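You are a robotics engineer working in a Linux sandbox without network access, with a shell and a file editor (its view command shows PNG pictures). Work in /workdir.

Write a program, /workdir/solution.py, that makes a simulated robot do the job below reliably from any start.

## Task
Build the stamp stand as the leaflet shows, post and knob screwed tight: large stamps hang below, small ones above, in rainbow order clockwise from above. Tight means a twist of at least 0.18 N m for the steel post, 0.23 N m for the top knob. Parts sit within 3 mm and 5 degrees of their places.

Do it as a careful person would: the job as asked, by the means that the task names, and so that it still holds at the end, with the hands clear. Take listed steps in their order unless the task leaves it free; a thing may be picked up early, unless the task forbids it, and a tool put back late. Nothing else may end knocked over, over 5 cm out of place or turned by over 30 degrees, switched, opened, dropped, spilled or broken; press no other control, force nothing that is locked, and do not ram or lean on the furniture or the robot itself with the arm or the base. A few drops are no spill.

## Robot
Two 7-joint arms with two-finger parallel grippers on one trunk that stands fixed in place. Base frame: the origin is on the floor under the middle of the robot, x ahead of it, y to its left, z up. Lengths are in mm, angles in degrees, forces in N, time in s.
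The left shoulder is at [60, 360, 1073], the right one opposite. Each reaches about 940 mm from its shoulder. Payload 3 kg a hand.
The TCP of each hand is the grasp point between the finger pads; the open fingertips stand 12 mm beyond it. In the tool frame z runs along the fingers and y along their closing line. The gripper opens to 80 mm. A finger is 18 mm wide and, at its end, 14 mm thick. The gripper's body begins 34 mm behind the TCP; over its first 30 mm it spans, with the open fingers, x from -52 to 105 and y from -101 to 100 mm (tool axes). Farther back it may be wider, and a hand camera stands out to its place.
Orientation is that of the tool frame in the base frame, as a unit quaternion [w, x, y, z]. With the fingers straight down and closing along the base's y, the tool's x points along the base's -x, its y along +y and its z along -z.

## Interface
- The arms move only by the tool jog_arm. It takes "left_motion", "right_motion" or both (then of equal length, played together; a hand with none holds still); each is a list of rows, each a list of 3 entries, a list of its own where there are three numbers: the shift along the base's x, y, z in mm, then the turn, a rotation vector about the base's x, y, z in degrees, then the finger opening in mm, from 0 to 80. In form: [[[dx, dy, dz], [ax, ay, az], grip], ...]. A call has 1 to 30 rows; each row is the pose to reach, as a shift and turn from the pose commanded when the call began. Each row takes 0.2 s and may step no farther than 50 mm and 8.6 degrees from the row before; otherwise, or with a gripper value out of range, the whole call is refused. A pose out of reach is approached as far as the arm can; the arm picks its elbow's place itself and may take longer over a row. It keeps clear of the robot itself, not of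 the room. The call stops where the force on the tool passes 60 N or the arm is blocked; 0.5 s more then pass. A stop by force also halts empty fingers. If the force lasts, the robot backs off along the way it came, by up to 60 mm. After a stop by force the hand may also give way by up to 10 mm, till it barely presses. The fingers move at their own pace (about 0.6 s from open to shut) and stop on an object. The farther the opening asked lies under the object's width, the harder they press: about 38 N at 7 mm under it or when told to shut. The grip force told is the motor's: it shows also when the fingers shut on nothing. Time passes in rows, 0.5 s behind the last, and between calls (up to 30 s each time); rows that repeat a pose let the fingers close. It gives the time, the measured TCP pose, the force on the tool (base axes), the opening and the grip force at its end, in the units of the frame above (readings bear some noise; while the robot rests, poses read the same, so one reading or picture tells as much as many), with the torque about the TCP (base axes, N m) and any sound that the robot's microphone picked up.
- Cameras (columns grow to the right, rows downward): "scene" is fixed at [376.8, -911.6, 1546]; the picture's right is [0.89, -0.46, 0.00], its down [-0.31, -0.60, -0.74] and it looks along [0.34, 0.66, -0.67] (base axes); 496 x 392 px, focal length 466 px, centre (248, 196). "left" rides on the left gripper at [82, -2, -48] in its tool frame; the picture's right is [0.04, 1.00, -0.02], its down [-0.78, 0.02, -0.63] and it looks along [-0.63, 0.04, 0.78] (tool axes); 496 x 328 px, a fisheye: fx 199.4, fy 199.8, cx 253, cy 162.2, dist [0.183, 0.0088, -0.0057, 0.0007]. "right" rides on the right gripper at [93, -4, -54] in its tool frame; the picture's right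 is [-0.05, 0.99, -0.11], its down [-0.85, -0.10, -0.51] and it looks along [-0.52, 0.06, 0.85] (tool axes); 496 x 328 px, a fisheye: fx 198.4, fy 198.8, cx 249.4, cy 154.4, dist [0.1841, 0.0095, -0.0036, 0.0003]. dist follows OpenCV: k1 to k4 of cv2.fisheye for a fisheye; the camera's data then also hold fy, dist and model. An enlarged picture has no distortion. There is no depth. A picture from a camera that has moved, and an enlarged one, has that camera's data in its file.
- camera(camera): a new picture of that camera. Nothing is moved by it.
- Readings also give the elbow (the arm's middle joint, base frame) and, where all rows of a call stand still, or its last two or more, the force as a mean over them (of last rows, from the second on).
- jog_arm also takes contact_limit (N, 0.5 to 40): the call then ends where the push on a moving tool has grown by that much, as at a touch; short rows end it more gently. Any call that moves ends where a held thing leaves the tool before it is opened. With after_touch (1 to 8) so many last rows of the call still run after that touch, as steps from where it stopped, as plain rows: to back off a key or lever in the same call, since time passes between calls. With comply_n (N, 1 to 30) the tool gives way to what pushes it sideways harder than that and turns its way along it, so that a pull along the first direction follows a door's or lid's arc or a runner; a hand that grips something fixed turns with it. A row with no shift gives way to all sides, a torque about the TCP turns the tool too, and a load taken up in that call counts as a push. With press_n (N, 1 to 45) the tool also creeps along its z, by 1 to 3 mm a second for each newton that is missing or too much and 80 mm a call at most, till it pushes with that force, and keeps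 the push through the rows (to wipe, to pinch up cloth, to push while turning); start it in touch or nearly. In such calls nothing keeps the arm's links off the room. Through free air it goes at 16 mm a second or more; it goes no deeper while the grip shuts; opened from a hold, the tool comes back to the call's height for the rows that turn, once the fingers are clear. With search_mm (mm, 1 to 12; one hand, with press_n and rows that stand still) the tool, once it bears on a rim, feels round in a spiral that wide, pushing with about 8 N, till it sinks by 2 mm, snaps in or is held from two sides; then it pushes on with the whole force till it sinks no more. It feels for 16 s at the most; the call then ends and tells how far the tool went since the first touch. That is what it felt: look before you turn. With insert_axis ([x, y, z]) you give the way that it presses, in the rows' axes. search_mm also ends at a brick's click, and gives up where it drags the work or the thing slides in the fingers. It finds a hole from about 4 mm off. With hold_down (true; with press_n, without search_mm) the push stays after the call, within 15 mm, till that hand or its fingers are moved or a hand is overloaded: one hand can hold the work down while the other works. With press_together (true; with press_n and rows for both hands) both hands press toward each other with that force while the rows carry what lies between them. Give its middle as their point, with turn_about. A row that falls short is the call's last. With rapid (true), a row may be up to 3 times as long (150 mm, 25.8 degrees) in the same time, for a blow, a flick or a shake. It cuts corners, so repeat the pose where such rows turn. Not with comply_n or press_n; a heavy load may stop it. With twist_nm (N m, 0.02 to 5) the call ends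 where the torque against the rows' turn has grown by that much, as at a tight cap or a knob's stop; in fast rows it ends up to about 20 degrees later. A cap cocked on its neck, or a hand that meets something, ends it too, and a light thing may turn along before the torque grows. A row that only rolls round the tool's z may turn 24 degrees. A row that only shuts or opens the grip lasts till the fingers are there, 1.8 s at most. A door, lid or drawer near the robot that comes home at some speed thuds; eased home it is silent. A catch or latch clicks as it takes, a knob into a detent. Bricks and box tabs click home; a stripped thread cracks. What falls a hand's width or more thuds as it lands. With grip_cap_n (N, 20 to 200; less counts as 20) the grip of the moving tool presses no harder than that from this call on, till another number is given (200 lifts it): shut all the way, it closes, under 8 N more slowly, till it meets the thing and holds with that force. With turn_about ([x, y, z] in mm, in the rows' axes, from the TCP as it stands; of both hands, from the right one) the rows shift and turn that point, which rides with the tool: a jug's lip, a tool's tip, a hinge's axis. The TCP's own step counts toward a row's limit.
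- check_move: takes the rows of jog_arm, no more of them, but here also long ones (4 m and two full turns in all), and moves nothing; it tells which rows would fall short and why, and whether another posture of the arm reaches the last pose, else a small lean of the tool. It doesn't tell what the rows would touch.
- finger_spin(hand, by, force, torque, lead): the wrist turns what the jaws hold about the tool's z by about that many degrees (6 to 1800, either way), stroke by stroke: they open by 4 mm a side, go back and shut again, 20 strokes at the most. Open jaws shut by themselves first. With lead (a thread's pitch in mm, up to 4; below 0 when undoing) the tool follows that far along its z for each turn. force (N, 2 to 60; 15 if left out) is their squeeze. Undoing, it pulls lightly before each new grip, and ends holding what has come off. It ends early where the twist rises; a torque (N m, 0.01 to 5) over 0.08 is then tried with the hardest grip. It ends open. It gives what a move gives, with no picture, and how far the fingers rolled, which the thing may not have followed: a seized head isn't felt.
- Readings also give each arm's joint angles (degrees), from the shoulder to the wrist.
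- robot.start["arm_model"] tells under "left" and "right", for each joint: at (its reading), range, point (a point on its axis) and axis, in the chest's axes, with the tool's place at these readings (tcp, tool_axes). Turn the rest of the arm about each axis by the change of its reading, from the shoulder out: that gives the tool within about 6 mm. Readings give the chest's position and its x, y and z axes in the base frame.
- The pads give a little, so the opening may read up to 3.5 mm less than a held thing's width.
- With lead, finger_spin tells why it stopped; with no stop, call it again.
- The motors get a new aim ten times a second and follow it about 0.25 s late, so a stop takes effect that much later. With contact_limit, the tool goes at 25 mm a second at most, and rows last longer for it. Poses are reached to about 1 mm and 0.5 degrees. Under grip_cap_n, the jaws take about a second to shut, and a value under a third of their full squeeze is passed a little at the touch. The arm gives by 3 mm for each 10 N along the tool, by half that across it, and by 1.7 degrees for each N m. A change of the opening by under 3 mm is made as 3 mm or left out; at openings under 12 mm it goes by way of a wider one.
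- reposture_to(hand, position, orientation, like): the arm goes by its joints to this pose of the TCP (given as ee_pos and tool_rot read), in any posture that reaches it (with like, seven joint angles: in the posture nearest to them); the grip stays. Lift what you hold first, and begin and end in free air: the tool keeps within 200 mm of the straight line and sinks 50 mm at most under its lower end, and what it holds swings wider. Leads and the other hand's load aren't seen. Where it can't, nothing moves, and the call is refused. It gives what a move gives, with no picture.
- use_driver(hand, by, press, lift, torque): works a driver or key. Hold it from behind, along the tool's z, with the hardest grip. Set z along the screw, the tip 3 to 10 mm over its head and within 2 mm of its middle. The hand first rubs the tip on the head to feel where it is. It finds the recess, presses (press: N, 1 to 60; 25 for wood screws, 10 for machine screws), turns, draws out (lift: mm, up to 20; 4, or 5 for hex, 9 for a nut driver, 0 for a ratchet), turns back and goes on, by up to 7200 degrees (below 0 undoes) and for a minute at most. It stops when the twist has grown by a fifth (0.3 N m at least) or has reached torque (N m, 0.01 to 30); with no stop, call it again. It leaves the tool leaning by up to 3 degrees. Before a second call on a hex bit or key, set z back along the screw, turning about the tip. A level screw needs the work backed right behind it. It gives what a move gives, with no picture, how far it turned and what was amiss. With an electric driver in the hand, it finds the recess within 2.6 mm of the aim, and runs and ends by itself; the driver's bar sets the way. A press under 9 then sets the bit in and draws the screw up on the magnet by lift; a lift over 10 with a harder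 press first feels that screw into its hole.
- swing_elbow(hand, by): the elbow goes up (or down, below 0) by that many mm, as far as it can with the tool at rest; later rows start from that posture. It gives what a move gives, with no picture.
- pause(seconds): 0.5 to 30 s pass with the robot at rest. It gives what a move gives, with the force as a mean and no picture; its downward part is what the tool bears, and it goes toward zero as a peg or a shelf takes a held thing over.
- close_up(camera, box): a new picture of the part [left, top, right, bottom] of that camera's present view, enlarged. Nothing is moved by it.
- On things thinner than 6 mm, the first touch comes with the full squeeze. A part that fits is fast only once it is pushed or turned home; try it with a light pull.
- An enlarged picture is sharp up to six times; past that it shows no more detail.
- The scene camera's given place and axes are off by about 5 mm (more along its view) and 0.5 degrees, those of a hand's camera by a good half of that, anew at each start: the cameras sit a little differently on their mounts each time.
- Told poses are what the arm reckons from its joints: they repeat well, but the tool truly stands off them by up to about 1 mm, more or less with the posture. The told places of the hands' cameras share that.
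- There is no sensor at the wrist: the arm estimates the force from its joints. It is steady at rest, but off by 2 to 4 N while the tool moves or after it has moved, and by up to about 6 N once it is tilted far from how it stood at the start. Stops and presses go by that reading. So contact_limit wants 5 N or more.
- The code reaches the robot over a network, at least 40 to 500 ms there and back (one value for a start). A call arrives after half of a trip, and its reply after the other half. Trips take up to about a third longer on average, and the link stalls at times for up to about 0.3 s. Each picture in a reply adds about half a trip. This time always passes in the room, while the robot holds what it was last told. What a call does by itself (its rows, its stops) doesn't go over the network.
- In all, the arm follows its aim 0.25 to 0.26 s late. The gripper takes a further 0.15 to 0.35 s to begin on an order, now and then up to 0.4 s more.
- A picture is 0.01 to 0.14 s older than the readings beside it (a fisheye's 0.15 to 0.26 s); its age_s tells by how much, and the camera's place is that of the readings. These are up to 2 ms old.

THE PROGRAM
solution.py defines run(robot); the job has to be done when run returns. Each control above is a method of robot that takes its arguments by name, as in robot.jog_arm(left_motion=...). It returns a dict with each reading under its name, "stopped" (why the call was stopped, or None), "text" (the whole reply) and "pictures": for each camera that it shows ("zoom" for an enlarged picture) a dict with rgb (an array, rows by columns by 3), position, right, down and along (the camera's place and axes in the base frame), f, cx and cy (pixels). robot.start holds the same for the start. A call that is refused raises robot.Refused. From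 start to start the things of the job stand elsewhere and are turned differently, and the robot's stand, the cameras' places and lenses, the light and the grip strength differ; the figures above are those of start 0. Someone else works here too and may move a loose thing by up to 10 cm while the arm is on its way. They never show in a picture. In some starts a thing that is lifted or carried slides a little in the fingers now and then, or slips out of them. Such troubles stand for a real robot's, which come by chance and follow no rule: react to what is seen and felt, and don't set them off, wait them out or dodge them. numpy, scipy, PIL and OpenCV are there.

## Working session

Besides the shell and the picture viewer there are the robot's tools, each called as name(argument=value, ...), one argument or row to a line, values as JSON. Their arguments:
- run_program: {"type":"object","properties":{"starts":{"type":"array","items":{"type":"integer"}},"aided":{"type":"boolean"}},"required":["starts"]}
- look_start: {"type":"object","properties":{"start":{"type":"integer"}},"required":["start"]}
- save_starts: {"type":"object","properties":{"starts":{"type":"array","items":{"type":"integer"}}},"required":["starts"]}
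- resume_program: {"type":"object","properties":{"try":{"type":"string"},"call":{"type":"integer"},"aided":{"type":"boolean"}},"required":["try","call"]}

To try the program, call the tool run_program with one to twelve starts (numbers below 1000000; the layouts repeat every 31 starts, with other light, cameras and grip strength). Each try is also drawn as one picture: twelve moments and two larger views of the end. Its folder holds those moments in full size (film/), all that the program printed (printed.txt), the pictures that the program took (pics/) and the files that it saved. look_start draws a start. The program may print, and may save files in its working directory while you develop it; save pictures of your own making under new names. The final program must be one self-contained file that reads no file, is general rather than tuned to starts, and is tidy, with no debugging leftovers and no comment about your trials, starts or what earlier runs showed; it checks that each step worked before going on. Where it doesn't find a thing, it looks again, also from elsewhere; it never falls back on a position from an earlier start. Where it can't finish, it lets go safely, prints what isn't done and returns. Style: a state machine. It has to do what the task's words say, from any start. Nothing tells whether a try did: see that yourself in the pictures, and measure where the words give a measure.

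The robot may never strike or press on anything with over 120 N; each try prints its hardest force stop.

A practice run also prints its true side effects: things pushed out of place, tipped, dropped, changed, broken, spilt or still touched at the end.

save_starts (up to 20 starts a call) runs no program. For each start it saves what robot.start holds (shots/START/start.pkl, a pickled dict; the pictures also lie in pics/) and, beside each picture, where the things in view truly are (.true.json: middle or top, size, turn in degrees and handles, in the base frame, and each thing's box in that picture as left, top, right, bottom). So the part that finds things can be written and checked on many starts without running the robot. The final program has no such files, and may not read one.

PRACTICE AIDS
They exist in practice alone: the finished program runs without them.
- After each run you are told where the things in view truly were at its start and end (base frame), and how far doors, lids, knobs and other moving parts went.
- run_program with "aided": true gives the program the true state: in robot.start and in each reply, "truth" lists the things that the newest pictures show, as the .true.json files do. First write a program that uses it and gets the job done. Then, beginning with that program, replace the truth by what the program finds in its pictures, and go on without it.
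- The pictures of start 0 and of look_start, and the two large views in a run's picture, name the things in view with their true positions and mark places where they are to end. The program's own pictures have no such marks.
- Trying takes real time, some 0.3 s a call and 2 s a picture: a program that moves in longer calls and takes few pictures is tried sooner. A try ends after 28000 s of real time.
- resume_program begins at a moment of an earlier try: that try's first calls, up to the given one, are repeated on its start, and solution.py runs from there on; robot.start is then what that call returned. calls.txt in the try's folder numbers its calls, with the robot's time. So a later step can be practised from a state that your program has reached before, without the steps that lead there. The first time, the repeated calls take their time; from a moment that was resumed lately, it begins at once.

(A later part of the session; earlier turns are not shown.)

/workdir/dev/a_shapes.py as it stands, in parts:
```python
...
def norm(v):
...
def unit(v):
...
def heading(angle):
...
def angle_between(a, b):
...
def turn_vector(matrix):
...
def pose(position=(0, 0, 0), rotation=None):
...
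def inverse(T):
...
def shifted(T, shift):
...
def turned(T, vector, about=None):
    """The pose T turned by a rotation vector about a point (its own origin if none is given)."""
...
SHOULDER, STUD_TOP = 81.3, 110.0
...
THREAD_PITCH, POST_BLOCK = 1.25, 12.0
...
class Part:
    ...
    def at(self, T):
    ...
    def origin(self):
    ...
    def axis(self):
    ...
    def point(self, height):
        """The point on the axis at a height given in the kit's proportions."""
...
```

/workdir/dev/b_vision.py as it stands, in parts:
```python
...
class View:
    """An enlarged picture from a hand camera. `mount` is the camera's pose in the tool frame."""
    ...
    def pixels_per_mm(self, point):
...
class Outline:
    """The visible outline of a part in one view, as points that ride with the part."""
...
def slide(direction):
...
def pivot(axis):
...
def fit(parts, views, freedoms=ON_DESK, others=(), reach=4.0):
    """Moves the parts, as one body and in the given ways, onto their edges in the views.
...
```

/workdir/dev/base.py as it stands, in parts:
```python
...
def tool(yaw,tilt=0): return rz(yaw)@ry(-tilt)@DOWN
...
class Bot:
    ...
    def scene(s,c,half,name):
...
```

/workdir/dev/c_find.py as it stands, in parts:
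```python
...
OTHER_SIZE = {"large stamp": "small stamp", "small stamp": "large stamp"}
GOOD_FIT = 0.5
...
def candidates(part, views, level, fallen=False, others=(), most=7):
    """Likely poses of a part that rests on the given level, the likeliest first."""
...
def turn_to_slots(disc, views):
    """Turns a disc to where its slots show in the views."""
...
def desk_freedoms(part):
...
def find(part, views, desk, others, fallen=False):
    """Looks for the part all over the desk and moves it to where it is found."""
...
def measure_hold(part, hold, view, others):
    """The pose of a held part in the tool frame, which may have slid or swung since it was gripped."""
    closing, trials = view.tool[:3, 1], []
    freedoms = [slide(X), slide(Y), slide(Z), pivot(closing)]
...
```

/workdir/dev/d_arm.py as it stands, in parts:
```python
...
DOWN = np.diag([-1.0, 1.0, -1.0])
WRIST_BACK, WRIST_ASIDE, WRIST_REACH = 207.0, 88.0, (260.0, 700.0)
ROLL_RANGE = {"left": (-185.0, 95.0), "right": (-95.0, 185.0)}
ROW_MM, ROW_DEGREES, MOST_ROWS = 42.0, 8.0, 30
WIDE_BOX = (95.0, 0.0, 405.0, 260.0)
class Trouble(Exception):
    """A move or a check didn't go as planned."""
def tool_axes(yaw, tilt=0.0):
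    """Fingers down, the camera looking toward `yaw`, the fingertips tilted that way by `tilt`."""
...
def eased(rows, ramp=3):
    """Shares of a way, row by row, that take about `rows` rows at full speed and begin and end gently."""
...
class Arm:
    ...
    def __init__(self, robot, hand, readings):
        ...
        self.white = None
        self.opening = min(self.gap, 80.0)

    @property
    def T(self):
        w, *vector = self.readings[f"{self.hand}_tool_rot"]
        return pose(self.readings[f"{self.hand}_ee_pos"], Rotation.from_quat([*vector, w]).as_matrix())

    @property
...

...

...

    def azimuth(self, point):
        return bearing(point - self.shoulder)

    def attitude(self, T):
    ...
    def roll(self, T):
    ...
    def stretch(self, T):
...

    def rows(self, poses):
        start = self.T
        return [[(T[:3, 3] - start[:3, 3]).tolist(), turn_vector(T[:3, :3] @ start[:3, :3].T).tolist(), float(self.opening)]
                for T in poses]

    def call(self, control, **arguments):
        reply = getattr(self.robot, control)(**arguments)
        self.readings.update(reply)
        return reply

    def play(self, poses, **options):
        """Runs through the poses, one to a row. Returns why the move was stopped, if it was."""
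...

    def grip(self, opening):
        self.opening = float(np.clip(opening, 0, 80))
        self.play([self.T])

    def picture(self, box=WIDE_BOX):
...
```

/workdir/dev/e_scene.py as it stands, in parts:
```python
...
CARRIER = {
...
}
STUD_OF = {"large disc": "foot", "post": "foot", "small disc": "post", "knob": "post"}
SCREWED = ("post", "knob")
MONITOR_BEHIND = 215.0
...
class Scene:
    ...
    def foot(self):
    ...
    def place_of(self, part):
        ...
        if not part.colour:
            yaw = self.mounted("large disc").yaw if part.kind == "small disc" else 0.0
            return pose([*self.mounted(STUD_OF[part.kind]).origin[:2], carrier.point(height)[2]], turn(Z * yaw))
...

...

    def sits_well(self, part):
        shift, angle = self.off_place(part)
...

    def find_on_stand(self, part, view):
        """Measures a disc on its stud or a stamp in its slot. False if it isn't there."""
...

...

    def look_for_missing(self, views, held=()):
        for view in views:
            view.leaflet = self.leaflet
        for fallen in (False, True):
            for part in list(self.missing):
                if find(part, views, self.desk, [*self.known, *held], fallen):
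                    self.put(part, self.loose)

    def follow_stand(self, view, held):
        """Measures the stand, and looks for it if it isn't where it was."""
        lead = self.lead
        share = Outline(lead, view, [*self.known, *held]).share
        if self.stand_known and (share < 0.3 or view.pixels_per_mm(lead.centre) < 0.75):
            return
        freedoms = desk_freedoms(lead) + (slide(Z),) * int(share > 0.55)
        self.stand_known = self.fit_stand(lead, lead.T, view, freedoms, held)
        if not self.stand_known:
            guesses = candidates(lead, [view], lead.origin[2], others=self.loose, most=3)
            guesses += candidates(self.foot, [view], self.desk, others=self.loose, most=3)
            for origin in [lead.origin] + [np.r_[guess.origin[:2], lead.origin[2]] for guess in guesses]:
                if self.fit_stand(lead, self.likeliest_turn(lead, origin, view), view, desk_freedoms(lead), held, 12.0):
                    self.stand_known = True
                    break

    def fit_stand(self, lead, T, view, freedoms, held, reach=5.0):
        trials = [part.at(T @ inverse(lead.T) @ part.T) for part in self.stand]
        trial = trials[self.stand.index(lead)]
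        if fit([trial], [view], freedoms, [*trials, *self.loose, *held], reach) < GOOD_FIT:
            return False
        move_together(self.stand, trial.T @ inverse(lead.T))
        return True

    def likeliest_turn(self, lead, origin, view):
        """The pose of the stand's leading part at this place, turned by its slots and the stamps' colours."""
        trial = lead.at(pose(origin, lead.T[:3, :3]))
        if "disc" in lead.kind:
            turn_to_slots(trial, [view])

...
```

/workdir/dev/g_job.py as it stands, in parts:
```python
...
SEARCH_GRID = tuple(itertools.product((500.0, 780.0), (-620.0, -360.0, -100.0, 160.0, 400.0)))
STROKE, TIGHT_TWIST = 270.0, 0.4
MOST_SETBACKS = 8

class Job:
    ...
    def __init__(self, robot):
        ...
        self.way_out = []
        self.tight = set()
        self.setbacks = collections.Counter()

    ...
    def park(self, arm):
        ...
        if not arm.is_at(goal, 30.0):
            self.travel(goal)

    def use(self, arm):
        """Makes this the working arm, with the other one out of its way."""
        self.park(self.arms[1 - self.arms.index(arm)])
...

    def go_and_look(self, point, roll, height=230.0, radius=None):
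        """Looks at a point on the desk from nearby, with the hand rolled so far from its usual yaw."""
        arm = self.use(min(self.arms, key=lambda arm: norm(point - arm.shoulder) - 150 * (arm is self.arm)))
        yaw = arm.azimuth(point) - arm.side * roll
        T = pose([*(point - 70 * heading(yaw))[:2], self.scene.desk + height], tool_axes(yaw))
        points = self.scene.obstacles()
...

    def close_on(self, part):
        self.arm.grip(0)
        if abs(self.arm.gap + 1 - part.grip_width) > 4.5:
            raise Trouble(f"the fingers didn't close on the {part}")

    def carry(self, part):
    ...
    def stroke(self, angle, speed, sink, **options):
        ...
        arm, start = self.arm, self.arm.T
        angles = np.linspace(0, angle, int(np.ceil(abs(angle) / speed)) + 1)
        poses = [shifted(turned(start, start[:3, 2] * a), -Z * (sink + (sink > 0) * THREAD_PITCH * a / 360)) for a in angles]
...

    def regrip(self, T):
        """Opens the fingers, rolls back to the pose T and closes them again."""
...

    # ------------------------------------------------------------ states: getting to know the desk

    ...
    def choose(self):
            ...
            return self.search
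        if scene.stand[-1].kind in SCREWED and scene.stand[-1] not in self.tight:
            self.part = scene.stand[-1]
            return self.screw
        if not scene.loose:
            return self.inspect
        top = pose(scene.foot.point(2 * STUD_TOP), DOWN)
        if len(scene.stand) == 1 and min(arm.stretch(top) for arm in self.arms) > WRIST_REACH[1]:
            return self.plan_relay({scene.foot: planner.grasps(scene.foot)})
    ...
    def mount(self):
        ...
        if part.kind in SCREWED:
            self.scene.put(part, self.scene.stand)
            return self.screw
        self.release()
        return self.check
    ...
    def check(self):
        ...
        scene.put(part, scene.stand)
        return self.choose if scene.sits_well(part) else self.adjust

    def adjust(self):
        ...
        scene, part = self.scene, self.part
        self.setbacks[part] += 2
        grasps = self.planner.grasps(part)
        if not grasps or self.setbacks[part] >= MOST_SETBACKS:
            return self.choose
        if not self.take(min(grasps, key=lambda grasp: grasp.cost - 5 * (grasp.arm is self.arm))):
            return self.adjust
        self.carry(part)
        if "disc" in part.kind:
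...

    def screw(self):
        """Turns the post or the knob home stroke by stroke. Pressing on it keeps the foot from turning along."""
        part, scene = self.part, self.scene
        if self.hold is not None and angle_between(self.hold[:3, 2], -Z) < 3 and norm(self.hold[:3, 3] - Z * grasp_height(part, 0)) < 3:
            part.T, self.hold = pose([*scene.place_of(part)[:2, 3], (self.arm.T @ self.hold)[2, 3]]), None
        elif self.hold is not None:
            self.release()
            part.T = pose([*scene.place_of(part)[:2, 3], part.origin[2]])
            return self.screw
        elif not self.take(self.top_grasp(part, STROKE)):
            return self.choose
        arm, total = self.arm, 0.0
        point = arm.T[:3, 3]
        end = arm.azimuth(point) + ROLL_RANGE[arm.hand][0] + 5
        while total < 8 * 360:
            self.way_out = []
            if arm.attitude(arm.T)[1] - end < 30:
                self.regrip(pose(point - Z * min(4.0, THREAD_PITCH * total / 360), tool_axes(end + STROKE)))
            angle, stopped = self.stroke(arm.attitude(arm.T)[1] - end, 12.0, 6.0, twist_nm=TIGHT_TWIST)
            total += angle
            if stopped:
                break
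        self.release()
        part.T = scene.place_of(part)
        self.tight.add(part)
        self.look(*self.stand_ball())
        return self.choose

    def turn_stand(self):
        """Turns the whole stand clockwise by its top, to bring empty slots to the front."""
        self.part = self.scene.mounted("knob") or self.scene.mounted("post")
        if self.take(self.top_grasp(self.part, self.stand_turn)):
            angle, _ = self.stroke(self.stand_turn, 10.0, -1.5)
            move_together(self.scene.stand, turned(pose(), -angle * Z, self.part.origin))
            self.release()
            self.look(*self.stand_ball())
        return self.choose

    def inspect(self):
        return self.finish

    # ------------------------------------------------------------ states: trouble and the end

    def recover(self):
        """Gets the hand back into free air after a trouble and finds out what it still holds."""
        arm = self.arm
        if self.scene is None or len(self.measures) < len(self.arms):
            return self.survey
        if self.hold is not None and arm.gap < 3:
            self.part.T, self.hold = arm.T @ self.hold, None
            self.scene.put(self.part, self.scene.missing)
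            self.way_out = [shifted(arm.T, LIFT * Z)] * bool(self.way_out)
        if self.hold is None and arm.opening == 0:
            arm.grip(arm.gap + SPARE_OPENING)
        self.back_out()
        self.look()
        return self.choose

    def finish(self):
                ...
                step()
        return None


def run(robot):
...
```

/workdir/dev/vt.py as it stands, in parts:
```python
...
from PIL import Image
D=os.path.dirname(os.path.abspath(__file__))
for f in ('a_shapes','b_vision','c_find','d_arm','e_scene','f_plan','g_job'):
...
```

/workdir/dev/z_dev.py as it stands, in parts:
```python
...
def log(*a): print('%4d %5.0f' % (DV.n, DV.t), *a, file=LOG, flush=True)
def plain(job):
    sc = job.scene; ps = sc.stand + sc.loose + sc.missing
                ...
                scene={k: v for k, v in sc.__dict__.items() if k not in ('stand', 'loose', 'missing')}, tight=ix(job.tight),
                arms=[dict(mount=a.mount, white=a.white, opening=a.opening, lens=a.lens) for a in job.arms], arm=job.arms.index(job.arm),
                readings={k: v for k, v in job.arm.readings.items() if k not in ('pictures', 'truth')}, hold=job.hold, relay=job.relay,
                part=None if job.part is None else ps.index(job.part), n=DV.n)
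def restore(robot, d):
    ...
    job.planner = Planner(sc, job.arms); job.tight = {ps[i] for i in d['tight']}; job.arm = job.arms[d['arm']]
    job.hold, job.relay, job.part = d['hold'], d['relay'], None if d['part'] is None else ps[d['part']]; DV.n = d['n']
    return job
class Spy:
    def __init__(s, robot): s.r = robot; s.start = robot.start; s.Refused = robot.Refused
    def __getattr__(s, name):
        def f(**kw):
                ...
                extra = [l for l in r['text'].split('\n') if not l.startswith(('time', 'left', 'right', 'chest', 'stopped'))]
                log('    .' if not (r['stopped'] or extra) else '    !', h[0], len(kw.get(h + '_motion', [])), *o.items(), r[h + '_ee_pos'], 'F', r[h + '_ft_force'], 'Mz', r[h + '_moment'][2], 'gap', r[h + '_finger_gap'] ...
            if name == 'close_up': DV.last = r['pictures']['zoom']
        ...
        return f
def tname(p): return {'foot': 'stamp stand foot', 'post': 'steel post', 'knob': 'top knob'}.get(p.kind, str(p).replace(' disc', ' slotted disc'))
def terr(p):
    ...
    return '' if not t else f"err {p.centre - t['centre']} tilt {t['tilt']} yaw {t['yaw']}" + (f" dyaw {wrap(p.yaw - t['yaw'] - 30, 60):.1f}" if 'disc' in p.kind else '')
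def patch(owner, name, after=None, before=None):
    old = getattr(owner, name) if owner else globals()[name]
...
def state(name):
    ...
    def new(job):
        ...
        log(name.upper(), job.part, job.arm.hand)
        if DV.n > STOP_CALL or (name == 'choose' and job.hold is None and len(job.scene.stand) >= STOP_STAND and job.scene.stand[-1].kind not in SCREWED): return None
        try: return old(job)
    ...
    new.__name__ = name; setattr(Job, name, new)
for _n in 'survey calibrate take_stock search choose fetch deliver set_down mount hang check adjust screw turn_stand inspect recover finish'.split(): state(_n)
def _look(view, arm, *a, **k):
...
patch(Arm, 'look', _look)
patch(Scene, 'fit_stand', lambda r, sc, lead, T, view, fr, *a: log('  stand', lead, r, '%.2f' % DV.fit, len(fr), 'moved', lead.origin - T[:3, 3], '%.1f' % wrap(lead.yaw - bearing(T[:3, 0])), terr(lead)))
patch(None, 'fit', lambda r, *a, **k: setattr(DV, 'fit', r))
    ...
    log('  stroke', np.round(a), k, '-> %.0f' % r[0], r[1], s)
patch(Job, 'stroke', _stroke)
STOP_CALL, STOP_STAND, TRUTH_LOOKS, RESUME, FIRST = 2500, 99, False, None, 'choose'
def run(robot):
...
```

```bash
cd /workdir/dev; cat e2.py | head -40; python3 - <<'E'
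import re
def sub(f,a,b,n=1):
    s=open(f).read(); assert s.count(a)==n,(f,a,s.count(a)); open(f,'w').write(s.replace(a,b))
open('ed.py','w').write('''def sub(f,a,b,n=1):
    s=open(f).read(); assert s.count(a)==n,(f,a,s.count(a)); open(f,'w').write(s.replace(a,b))
def between(f,a,b,new):
    s=open(f).read(); assert s.count(a)==1,(f,a,s.count(a)); i=s.index(a); j=s.index(b,i+len(a)) if b else len(s); open(f,'w').write(s[:i]+new+s[j:])
''')
E
cat > rp.py <<'E'
"""replay of logged views"""
exec(open('/workdir/dev/vt.py').read().replace('__file__','"/workdir/dev/vt.py"'))
import types
_z=open('/workdir/dev/z_dev.py').read()
DV=types.SimpleNamespace(n=0,truth={})
exec(_z[_z.index('def plain'):_z.index('class Spy')]); exec(_z[_z.index('def tname'):_z.index('def patch')])
def rv(run,n):
    d=pickle.load(open(f'/workdir/runs/{run}/v_{n:04d}.pkl','rb')); p=dict(d['picture']); p['rgb']=cv2.imdecode(p['rgb'],1)
    v=View(p,d['tool'],d['mount'],d['gap'],d['white']); DV.truth=d['truth']; job=None
    if d['state']:
        job=restore(types.SimpleNamespace(),d['state']); v.leaflet=job.scene.leaflet
    return job,v
def rs(run,n): return restore(types.SimpleNamespace(),pickle.load(open(f'/workdir/runs/{run}/st_{n:04d}.pkl','rb')))
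def lines(run,word): return [(int(l.split()[0]),l.rstrip()) for l in open(f'/workdir/runs/{run}/log.txt') if word in l and l.split()[0].isdigit()]
def runs(pat): return sorted(os.path.basename(p) for p in glob.glob('/workdir/runs/'+pat))
E
cat > /tmp/a.py <<'E'
exec(open('/workdir/dev/rp.py').read())
ims=[]
for n in (262,336,180,432):
    job,v=rv('011_start12',n)
    if job.hold is not None: job.hold=measure_hold(job.part,job.hold,v,job.scene.known)
    job.scene.follow_stand(v,job.held())
    ims.append(cv2.resize(draw(v,job.held()+[job.scene.lead],job.scene.known,k=1),(700,600)))
show(ims,2)
E
python3 /tmp/a.py
```

```text
F,LD,PO='stamp stand foot','large slotted disc','steel post'
def run(robot):
    b=Bot(robot); T=dict(b.T); h='left'
    s=T[LD]['size'][0]/168; z0=T[F]['foot_top_z'][0]
    f=A(*T[F]['centre'][:2],z0); d=A(*T[LD]['centre'][:2],z0)
    zg=4*s+13.5
    b.go(h,d+A(0,0,70),tool(0),g=50)
    b.cam(h,'a0')
    b.go(h,d+A(0,0,zg),step=12)
    b.grip(h,0)
    b.go(h,d+A(0,0,150),step=25)
    b.cam(h,'a1')
    b.go(h,f+A(0,0,150))
    b.go(h,f+A(0,0,110*s+zg+4),step=8)
    b.scene(f+A(0,0,110),70,'a2'); b.tr(F,LD)
    b.by(h,[0,0,-40],step=5,contact_limit=6)
    b.scene(f+A(0,0,110),70,'a3'); b.tr(F,LD)
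    if b.p(h)[2]>z0+100*s+zg:
        b.jog(h,[((0,0,0),(0,0,0),0)]*5,press_n=10,search_mm=4)
    b.scene(f+A(0,0,110),70,'a4'); b.tr(F,LD)
    b.grip(h,50)
    b.by(h,[0,0,100])
    b.scene(f+A(0,0,100),30,'a5'); b.tr(F,LD)
    p=A(*T[PO]['centre'][:2],T[PO]['foot_top_z'][0]); zg=80*s
    b.go(h,p+A(0,0,160))
    b.go(h,p+A(0,0,zg),step=12)
    b.grip(h,0)
    b.scene(p+A(0,0,70),70,'a6')
    b.by(h,[0,0,30],step=6)
    b.scene(p+A(0,0,30),30,'a7')
    b.go(h,p+A(0,0,zg+130))
    b.cam(h,'a8')
    b.go(h,f+A(0,0,zg+140))
    b.go(h,f+A(0,0,zg+110*s+4),step=8)
    b.scene(f+A(0,0,110),30,'a9'); b.cam('scene','x'); b.tr(F,LD,PO)
    b.by(h,[0,0,-20],step=3,contact_limit=5)
    b.scene(f+A(0,0,110),30,'b0'); b.cam('scene','x'); b.tr(F,LD,PO)
    b.call('finger_spin',hand=h,by=720,lead=1.25,torque=0.25)
    b.scene(f+A(0,0,110),30,'b1'); b.cam('scene','x'); b.tr(F,LD,PO)
```

View /tmp/m.png

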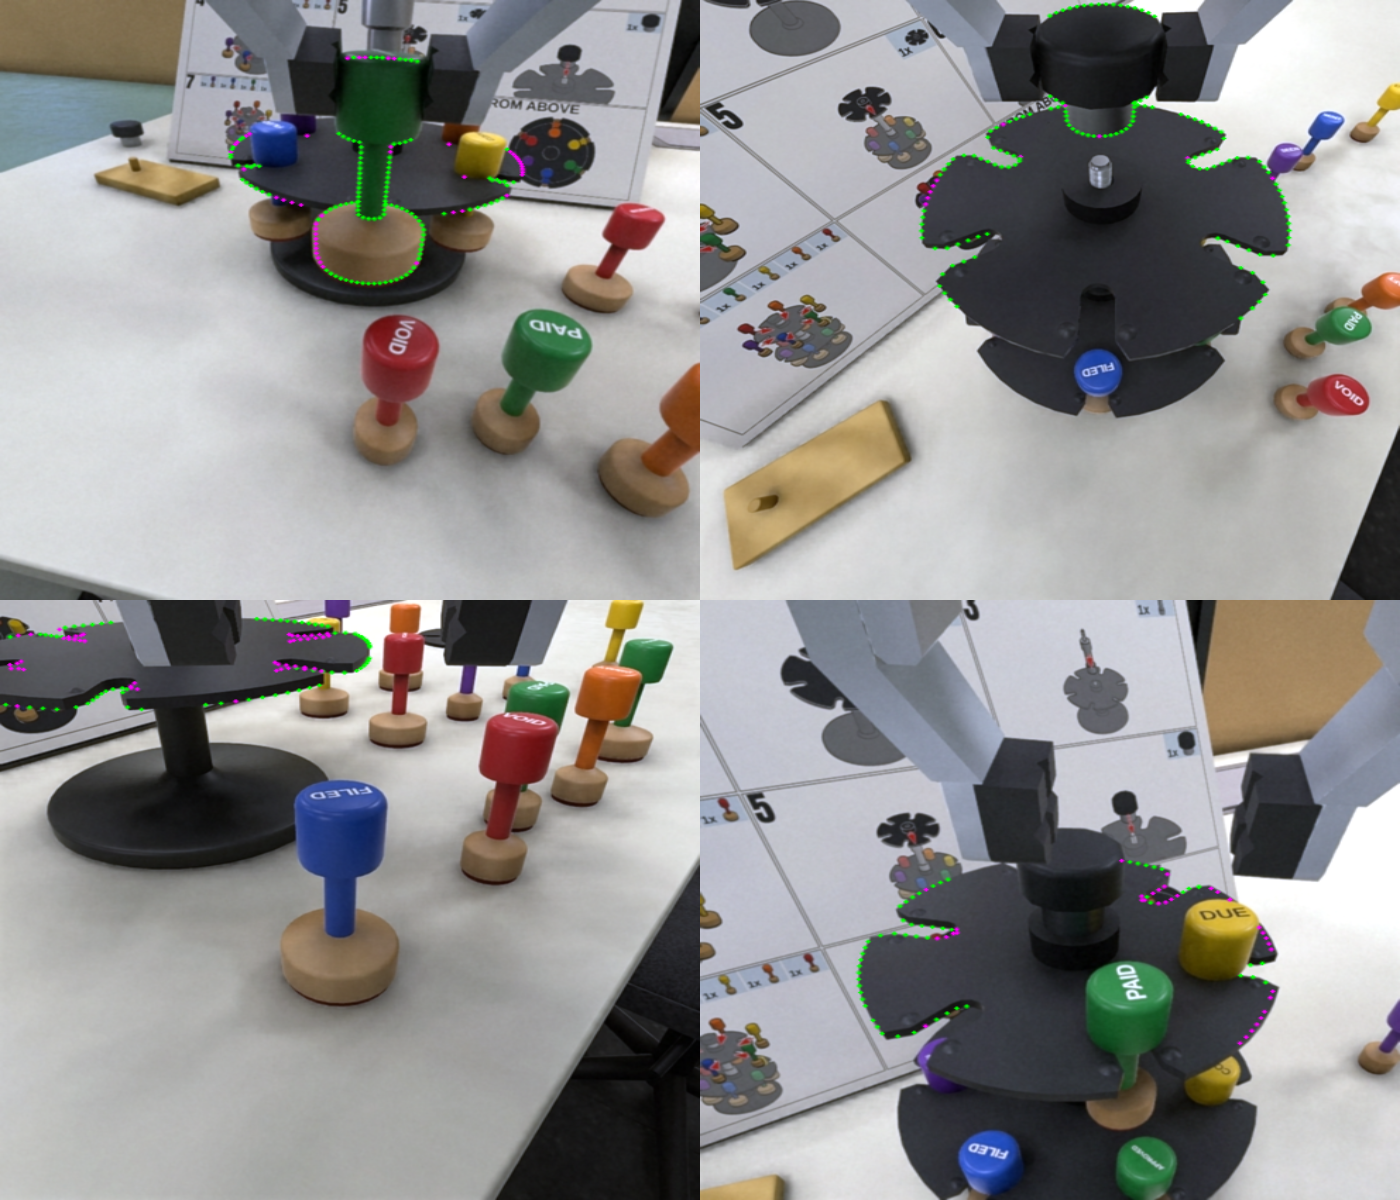

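```bash
cd /workdir/dev; python3 - <<'E'
from ed import *
between('d_arm.py','    def rows(self, poses):','    def call(', '''    def rows(self, poses):
        """The poses as rows of a jog. Turns past half a circle go on the way that they began."""
        start, rows, vector = self.T, [], np.zeros(3)
        for T in poses:
            short = turn_vector(T[:3, :3] @ start[:3, :3].T)
            long = short - 360 * unit(short)
            vector = long if norm(long - vector) < norm(short - vector) else short
            rows.append([(T[:3, 3] - start[:3, 3]).tolist(), vector.tolist(), float(self.opening)])
        return rows

''')
sub('d_arm.py','''    def grip(self, opening):
        self.opening = float(np.clip(opening, 0, 80))
        self.play([self.T])
''','''    def unwind(self):
        """Brings the arm back into its usual posture if it has drifted far from it."""
        if abs(self.readings[f"{self.hand}_joint angles"][2]) > 70:
            with contextlib.suppress(self.robot.Refused):
                self.call("reposture_to", hand=self.hand, position=self.T[:3, 3].tolist(),
                          orientation=list(self.readings[f"{self.hand}_tool_rot"]), like=list(USUAL_POSTURE))

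    def grip(self, opening, squeeze=FULL_SQUEEZE):
        self.opening = float(np.clip(opening, 0, 80))
        self.play([self.T], **({"grip_cap_n": float(squeeze)} if squeeze != self.squeeze_cap else {}))
        self.squeeze_cap = squeeze
''')
sub('d_arm.py','''        self.opening = min(self.gap, 80.0)
''','''        self.opening, self.squeeze_cap = min(self.gap, 80.0), FULL_SQUEEZE
''')
sub('d_arm.py','''ROW_MM, ROW_DEGREES''','''USUAL_POSTURE = (-15.0, -38.0, 0.0, 145.0, 0.0, 72.0, -15.0)
FULL_SQUEEZE = 200.0
ROW_MM, ROW_DEGREES''')
between('d_arm.py','''    @property
    def force(self):''','    def azimuth','''    @property
    def squeeze(self):
        return self.readings[f"{self.hand}_grasp_force"]

''')
between('c_find.py','    closing, trials = view.tool',None,'''    closing = view.tool[:3, 1]
    across = unit(np.cross(closing, Z))
    spin = [pivot((view.tool @ hold)[:3, 2])] * ("disc" in part.kind)
    best = None
    guesses = [(0, 0, 0.04, 2.5)] + [(drop, swung, 0.2, 4.0) for drop in (0, 6, 12, 18, 24) for swung in (0, 15, -15)]
    for drop, swung, play, reach in guesses:
        trial = part.at(shifted(turned(view.tool @ hold, closing * swung, view.tool[:3, 3]), -drop * Z))
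        if spin:
            turn_to_slots(trial, [view])
        fit([trial], [view], [slide(Z), slide(closing), play * slide(across), pivot(closing), *spin], others, reach)
        if best is None or trial.score > best.score + 0.03:
            best = trial
        if best.score > 0.8:
            break
    return inverse(view.tool) @ best.T if best.score >= GOOD_FIT else hold
''')
sub('e_scene.py','''        if self.stand_known and (share < 0.3 or view.pixels_per_mm(lead.centre) < 0.75):
            return
        freedoms = desk_freedoms(lead) + (slide(Z),) * int(share > 0.55)
        self.stand_known = self.fit_stand(lead, lead.T, view, freedoms, held)
''','''        grazing = unit(view.T[:3, 3] - lead.origin)[2] < 0.36
        if self.stand_known and (share < 0.3 or grazing or view.pixels_per_mm(lead.centre) < 0.75):
            return
        self.stand_known = self.fit_stand(lead, lead.T, view, held)
''')
sub('e_scene.py','view, desk_freedoms(lead), held, 12.0)','view, held, 12.0)')
between('e_scene.py','    def fit_stand(','        move_together(self.stand, trial','''    def fit_stand(self, lead, T, view, held, reach=5.0):
        T = shifted(T, Z * (self.desk - self.foot.origin[2]))
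        trials = [part.at(T @ inverse(lead.T) @ part.T) for part in self.stand]
        trial = trials[self.stand.index(lead)]
        if fit([trial], [view], (*desk_freedoms(lead), 0.15 * slide(Z)), [*trials, *self.loose, *held], reach) < GOOD_FIT:
            return False
''')
sub('z_dev.py',"lambda r, sc, lead, T, view, fr, *a: log('  stand', lead, r, '%.2f' % DV.fit, len(fr),","lambda r, sc, lead, T, view, *a: log('  stand', lead, r, '%.2f' % DV.fit, 'el %.2f' % unit(view.T[:3, 3] - lead.origin)[2],")

# ---- job
sub('g_job.py','STROKE, TIGHT_TWIST = 270.0, 0.4','STROKE, THREAD_TURNS = 270.0, (2.5, 8.0)\nSNUG_TWIST, PROOF_TWIST, MOST_TWIST = 0.4, 0.3, 0.8')
sub('g_job.py','''        self.tight = set()
''','''        self.wound, self.post_squeeze = 0.0, FULL_SQUEEZE
        self.tight, self.inspected = set(), set()
''')
sub('g_job.py','''            self.travel(goal)

    def use''','''            self.travel(goal)
            arm.unwind()

    def use''')
between('g_job.py','    def close_on(self, part):','        if abs(','''    def close_on(self, part):
        """Grips the part. The wider knob is squeezed less than the post, so that it can't turn the post along."""
        self.arm.grip(0, self.post_squeeze * self.scene.mounted("post").radius / part.radius if part.kind == "knob"
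                      and part in self.scene.stand else FULL_SQUEEZE)
''')
between('g_job.py','    def regrip(self, T):','    # ------------------------------------------------------------ states: getting','''    def roll_left(self):
        """How far the hand can still roll clockwise."""
        return self.arm.roll(self.arm.T) - ROLL_RANGE[self.arm.hand][0] - 5

    def regrip(self):
        """Opens the fingers, rolls back for a full stroke and closes them again on the post or the knob."""
        arm, part = self.arm, self.part
        arm.grip(part.grip_width + SPARE_OPENING)
        start, angle = arm.T, STROKE - self.roll_left()
        rolls = [turned(start, -start[:3, 2] * angle * share) for share in eased(abs(angle) / 22, 2)]
        thread_left = max(1.0, THREAD_PITCH * (4.5 - self.wound / 360))
        height = self.scene.place_of(part)[2, 3] + grasp_height(part, 0) + thread_left
        goal = pose([*part.origin[:2], height], tool_axes(arm.attitude(start)[1] + angle))
        if arm.play(rolls + arm.way(rolls[-1], goal)):
            raise Trouble(f"the hand met something at the {part}")
        self.close_on(part)

''')
sub('g_job.py','''            self.scene.put(part, self.scene.stand)
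            return self.screw''','''            self.scene.put(part, self.scene.stand)
            self.wound = 0.0
            return self.screw''')
between('g_job.py','    def screw(self):','    def turn_stand','''    def screw(self):
        """Gets a hold of the post or the knob, which stands on its stud, with the tool along its axis."""
        part, scene, hold = self.part, self.scene, self.hold
        if hold is None:
            return self.run_down if self.take(self.top_grasp(part, STROKE)) else self.choose
        if angle_between(hold[:3, 2], -Z) < 3 and norm(hold[:3, 3] - Z * grasp_height(part, 0)) < 3:
            part.T, self.hold = pose(self.arm.T[:3, 3] - Z * hold[2, 3]), None
            return self.run_down
        self.release()
        part.T = pose([*scene.place_of(part)[:2, 3], part.origin[2]])
        return self.screw

    def run_down(self):
        """Makes one stroke down the thread. Pressing on the part keeps the foot from turning along."""
        if self.roll_left() < 30:
            self.regrip()
        angle, snug = self.stroke(self.roll_left(), 12.0, 6.0, twist_nm=SNUG_TWIST)
        self.wound += angle
        return self.tighten if snug or self.wound > 360 * THREAD_TURNS[1] else self.run_down

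    def tighten(self):
        """Tries slowly whether the part bears more than the twist asked for. The post then gets all that the grip gives."""
        part, scene = self.part, self.scene
        self.regrip()
        overdue = self.wound > 360 * THREAD_TURNS[1]
        angle, firm = self.stroke(45.0, 3.0, 9.0 if overdue else 6.0, twist_nm=PROOF_TWIST)
        self.wound += angle
        if not firm and not overdue:
            return self.run_down
        if not firm:
            raise Trouble(f"the {part} doesn't get tight")
        if self.wound < 360 * THREAD_TURNS[0]:
            self.wound += self.stroke(self.roll_left() - STROKE, 6.0, 0.0)[0]
            raise Trouble(f"the {part} binds on its thread")
        if part.kind == "post":
            self.stroke(20.0, 3.0, 8.0, twist_nm=MOST_TWIST)
            self.post_squeeze = self.arm.squeeze
        self.release()
        part.T = scene.place_of(part)
        self.tight.add(part)
        self.look(*self.stand_ball())
        return self.choose

''')
sub('g_job.py','''        angles = np.linspace(0, angle''','''        self.way_out = [hover_over(start)]
        angles = np.linspace(0, angle''')
sub('z_dev.py','adjust screw turn_stand','adjust screw run_down tighten turn_stand')
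sub('z_dev.py',"'gap', r[h + '_finger_gap'],","'gap', r[h + '_finger_gap'], r[h + '_grasp_force'],")
sub('z_dev.py',"relay=job.relay,","relay=job.relay, more=dict(wound=job.wound, post_squeeze=job.post_squeeze, inspected=job.inspected),")
sub('z_dev.py',"; DV.n = d['n']","; DV.n = d['n']; job.__dict__.update(d.get('more', {}))")
sub('z_dev.py',"opening=a.opening,","opening=a.opening, squeeze_cap=a.squeeze_cap,")
sub('z_dev.py',"patch(Job, 'stroke', _stroke)","patch(Job, 'stroke', _stroke)\npatch(Job, 'line_up', lambda r, job, *a: log('  way', r and [T[:3, 3] for T in r]))")
E
cat > /tmp/a.py <<'E'
exec(open('/workdir/dev/rp.py').read())
for run in runs(sys.argv[1]):
  for n in sorted({n for w in (' stand ',' hold ') for n,l in lines(run,w)}):
    job,v=rv(run,n); s=''
    if job.hold is not None: job.hold=measure_hold(job.part,job.hold,v,job.scene.known); s=f'{job.part} '+terr(job.held()[0])
    T=job.scene.lead.T; job.scene.follow_stand(v,job.held())
    print(n,job.scene.stand_known,'el %.2f'%unit(v.T[:3,3]-job.scene.lead.origin)[2],'skip' if T is job.scene.lead.T else terr(job.scene.lead),'|',s)
E
python3 /tmp/a.py 011_start12 | sed 's/tilt . yaw [-0-9.]*//g'; ./mk TRUTH_LOOKS=True
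```

```text
85 True el 0.90 err [0.82 0.55 0.18]  | 
95 True el 0.32 skip | large disc err [ 0.12  0.8  -0.75]  dyaw 0.4
99 True el 0.90 skip | large disc err [ 0.76  0.7  -1.26]  dyaw 0.2
117 True el 0.48 skip | post err [ 0.43 -1.2   2.01] 
121 True el 0.92 err [ 0.58 -0.92  0.91]  dyaw -0.4 | post err [-0.23 -1.26  2.16] 
129 True el 0.92 err [-0.3  -0.84  0.5 ]  dyaw -0.6 | 
174 True el 0.92 err [ 0.09 -0.03  0.82]  dyaw -0.2 | 
180 True el 0.20 skip | 
188 True el 0.33 skip | large blue stamp err [-0.64  1.86 -0.56] 
194 True el 0.44 err [-0.07  0.74 -0.27]  dyaw 0.2 | 
208 True el 0.35 skip | large yellow stamp err [ 0.49 -1.6   1.03] 
214 True el 0.46 err [ 0.27 -1.    0.42]  dyaw -0.5 | 
226 True el 0.83 err [ 1.04 -0.65  0.75]  dyaw -0.3 | large orange stamp err [ 0.68 -0.26  0.74] 
232 True el 0.95 err [ 0.98 -0.7   0.61]  dyaw -0.3 | 
244 True el 0.85 err [ 0.65 -0.67  0.83]  dyaw -0.2 | large purple stamp err [ 0.64 -0.53  0.14] 
250 True el 0.96 err [ 0.77 -0.7   0.74]  dyaw -0.2 | 
262 True el 0.35 skip | large green stamp err [-0.34 -0.43  1.38] 
268 True el 0.44 err [ 0.59 -1.21  0.42]  dyaw -0.4 | 
272 True el 0.44 err [ 0.56 -1.18  0.71]  dyaw -0.2 | 
280 True el 0.45 err [ 0.93 -1.15  0.54]  dyaw 0.1 | 
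292 True el 0.88 skip | large red stamp err [ 0.23 -0.93  1.24] 
298 True el 0.97 err [ 0.66 -1.2   0.72]  dyaw -0.0 | 
302 True el 0.93 err [ 0.46 -1.22  0.97]  dyaw -0.0 | 
312 True el 0.06 skip | small disc err [ 0.03 -1.13  0.7 ]  dyaw -0.2
316 True el 0.92 skip | small disc err [ 0.82 -0.66  0.39]  dyaw -0.4
336 True el 0.79 err [-0.38  0.18 -0.67]  dyaw 0.5 | knob 
394 True el 0.85 err [ 0.94 -0.33 -0.59]  dyaw 0.3 | 
408 True el 0.53 skip | small yellow stamp err [ 0.77 -0.07  0.57] 
414 True el 0.71 err [ 0.95 -0.62  0.22]  dyaw 0.0 | 
426 True el 0.48 err [ 1.   -1.49  0.01]  dyaw 0.0 | small green stamp err [-0.32  0.3   1.2 ] 
432 True el 0.64 err [ 0.97 -1.14  0.56]  dyaw 0.1 | 
436 True el 0.63 err [ 0.91 -1.27  0.32]  dyaw 0.1 | 
444 True el 0.63 err [ 0.82 -1.18  0.46]  dyaw 0.1 | 
456 True el 0.53 skip | small red stamp err [0.48 0.03 0.69] 
462 True el 0.70 err [-0.04 -0.48  0.16]  dyaw 0.4 | 
474 True el 0.95 err [ 0.67 -0.28  0.79]  dyaw 0.3 | small purple stamp err [ 0.43 -0.67  1.22] 
480 True el 0.99 err [ 0.69 -0.29  0.75]  dyaw -0.6 | 
492 True el 0.48 skip | small orange stamp err [ 0.77 -0.72  0.46] 
498 True el 0.65 err [ 0.49 -0.45  0.08]  dyaw -0.5 | 
510 True el 0.44 err [ 0.91 -1.11  0.71]  dyaw -0.6 | small blue stamp err [ 0.36 -0.02  1.37] 
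```

```bash
cd /workdir/dev; python3 - <<'E'
from ed import *
between('e_scene.py','    def look_for_missing(','    def likeliest_turn','''    def look_for_missing(self, views, held=()):
        for view in views:
            view.leaflet = self.leaflet
        for part in list(self.missing):
            may_be_mounted = self.stand_known and part.kind not in SCREWED and self.mounted(CARRIER[part.kind][0])
            if may_be_mounted and self.find_on_stand(part, views[-1]):
                self.put(part, self.stand)
        for fallen in (False, True):
            for part in list(self.missing):
                if find(part, views, self.desk, [*self.known, *held], fallen):
                    self.put(part, self.loose)

    def follow_stand(self, view, held):
        """Measures the stand, and looks for it if it isn't where it was."""
        if self.stand_known:
            shown = [part for part in self.stand[::-1] if part.kind in PLATES and view.pixels_per_mm(part.centre) > 0.75
                     and unit(view.T[:3, 3] - part.origin)[2] > 0.28 and Outline(part, view, [*self.known, *held]).share > 0.3]
            self.stand_known = not shown or any(self.fit_stand(part, part.T, view, held) for part in shown)
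        if not self.stand_known:
            lead = self.lead
            guesses = [lead] + candidates(lead, [view], lead.origin[2], others=self.loose, most=3)
            guesses += candidates(self.foot, [view], self.desk, others=self.loose, most=3)
            places = (self.likeliest_turn(lead, np.r_[guess.origin[:2], lead.origin[2]], view) for guess in guesses)
            self.stand_known = any(self.fit_stand(lead, T, view, held, 12.0) for T in places)

    def fit_stand(self, plate, T, view, held, reach=5.0):
        """Fits one of the stand's plates, beginning at the pose T. Only the uppermost one makes fine corrections."""
        T = shifted(T, Z * (self.desk - self.foot.origin[2]))
        trials = [part.at(T @ inverse(plate.T) @ part.T) for part in self.stand]
        trial = trials[self.stand.index(plate)]
        if fit([trial], [view], (*desk_freedoms(plate), 0.15 * slide(Z)), [*trials, *self.loose, *held], reach) < GOOD_FIT:
            return False
        if plate is self.lead or norm(trial.origin - plate.origin) > 4:
            move_together(self.stand, trial.T @ inverse(plate.T))
        return True

''')
sub('e_scene.py','SCREWED = ("post", "knob")','SCREWED, PLATES = ("post", "knob"), ("foot", "large disc", "small disc")')
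sub('e_scene.py','''            yaw = self.mounted("large disc").yaw if part.kind == "small disc" else 0.0''','''            yaw = (self.mounted("large disc") or part).yaw''')
sub('g_job.py','''        if not scene.loose:
            return self.inspect
''','''        top = scene.stand[-1].kind
        if top in OTHER_SIZE and top not in self.inspected and all(part.kind != top for part in scene.loose):
            return self.inspect
        if not scene.loose:
            return self.finish
''')
sub('g_job.py','''        top = pose(scene.foot.point(2 * STUD_TOP), DOWN)
        if len(scene.stand) == 1 and min(arm.stretch(top) for arm in self.arms) > WRIST_REACH[1]:''','''        if top == "foot" and min(arm.stretch(pose(scene.foot.point(2 * STUD_TOP), DOWN)) for arm in self.arms) > WRIST_REACH[1]:''')
between('g_job.py','    def inspect(self):','    # ------------------------------------------------------------ states: trouble','''    def inspect(self):
        """Looks at the stand from three sides once a tier is full, to see that every stamp still hangs in its slot."""
        scene = self.scene
        top, stamps = scene.stand[-1].kind, [part for part in scene.stand if part.colour]
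        expected, found = set(), set()
        for roll in (140, 30, -80):
            view = self.go_and_look(scene.lead.origin, roll, 120.0, 125.0)
            if not scene.stand_known:
                return self.choose
            shown = {stamp for stamp in stamps if Outline(stamp, view, scene.known).share > 0.35} - found
            expected |= shown
            found |= {stamp for stamp in shown if scene.find_on_stand(stamp, view)}
        for self.part in expected - found:
            scene.put(self.part, scene.missing)
            raise Trouble(f"the {self.part} has left its slot")
        self.inspected.add(top)
        return self.choose

''')
sub('g_job.py','''    def go_and_look(self, point, roll, height=230.0, radius=None):
        """Looks at a point on the desk from nearby,''','''    def go_and_look(self, point, roll, height=230.0, radius=None):
        """Looks at a point from nearby,''')
sub('g_job.py','''T = pose([*(point - 70 * heading(yaw))[:2], self.scene.desk + height], tool_axes(yaw))''','''T = pose(point - 70 * heading(yaw) + height * Z, tool_axes(yaw))''')
sub('g_job.py','''        if scene.stand[-1].kind in SCREWED and scene.stand[-1] not in self.tight:
            self.part = scene.stand[-1]
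            return self.screw
        top = scene.stand[-1].kind
''','''        top = scene.stand[-1].kind
        for self.part in (part for part in scene.stand[1:] if part.kind == top):
            if top in SCREWED and self.part not in self.tight:
                return self.screw
            if not scene.sits_well(self.part) and self.adjustments[self.part] < MOST_ADJUSTMENTS:
                return self.adjust
''')
sub('g_job.py','''        return self.choose if scene.sits_well(part) else self.adjust
''','''        return self.choose
''')
sub('g_job.py','''        self.setbacks[part] += 2
        grasps = self.planner.grasps(part)
        if not grasps or self.setbacks[part] >= MOST_SETBACKS:
            return self.choose
        if not self.take(min(grasps, key=lambda grasp: grasp.cost - 5 * (grasp.arm is self.arm))):
            return self.adjust
''','''        self.adjustments[part] += 1
        grasps = self.planner.grasps(part)
        if not grasps or not self.take(min(grasps, key=lambda grasp: grasp.cost - 5 * (grasp.arm is self.arm))):
            return self.choose
''')
sub('g_job.py','MOST_SETBACKS = 8','MOST_SETBACKS, MOST_ADJUSTMENTS = 10, 3')
sub('g_job.py','self.setbacks = collections.Counter()','self.setbacks, self.adjustments = collections.Counter(), collections.Counter()')
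sub('g_job.py','''                step()
        return None
''','''                step()
        undone = self.undone()
        print(f"Not done: {'; '.join(undone)}." if undone else "The stamp stand is built.")
        return None

    def undone(self):
        scene = self.scene
        if scene is None or scene.area is None:
            return ["the whole stand"]
        absent = scene.loose + scene.missing + self.held()
        return ([f"the {part} isn't on the stand" for part in absent]
                + [f"the {part} isn't tight" for part in scene.stand if part.kind in SCREWED and part not in self.tight]
                + [f"the {part} is off its place" for part in scene.stand[1:] if not scene.sits_well(part, 3.0, 5.0)])
''')
between('e_scene.py','    def sits_well(','    def find_on_stand','''    def sits_well(self, part, most_shift=1.8, most_angle=2.0):
        shift, angle = self.off_place(part)
        return abs(angle) < most_angle and (not part.colour or norm(shift) < most_shift)

''')
sub('z_dev.py',"if DV.n > STOP_CALL","if DV.n > STOP_CALL or DV.t > STOP_TIME")
sub('z_dev.py',"def run(robot):","STOP_TIME = 1300\ndef run(robot):")
E
python3 /tmp/a.py 011_start12 | sed 's/tilt . yaw [-0-9.]*//g' | grep -E '^(188|208|262|292|408|456|492|180|95) '; ./mk TRUTH_LOOKS=True
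```

```text
95 True el 0.32 skip | large disc err [ 0.12  0.8  -0.75]  dyaw 0.4
180 True el 0.20 skip | 
188 True el 0.33 err [-0.23  1.42 -0.14]  dyaw 0.3 | large blue stamp err [-0.64  1.86 -0.56] 
208 True el 0.35 err [0.93 0.07 0.32]  dyaw -0.3 | large yellow stamp err [ 0.49 -1.6   1.03] 
262 True el 0.35 err [ 1.1  -0.87  0.51]  dyaw 0.2 | large green stamp err [-0.34 -0.43  1.38] 
292 True el 0.88 skip | large red stamp err [ 0.23 -0.93  1.24] 
408 True el 0.53 skip | small yellow stamp err [ 0.77 -0.07  0.57] 
456 True el 0.53 skip | small red stamp err [0.48 0.03 0.69] 
492 True el 0.48 skip | small orange stamp err [ 0.77 -0.72  0.46] 
```

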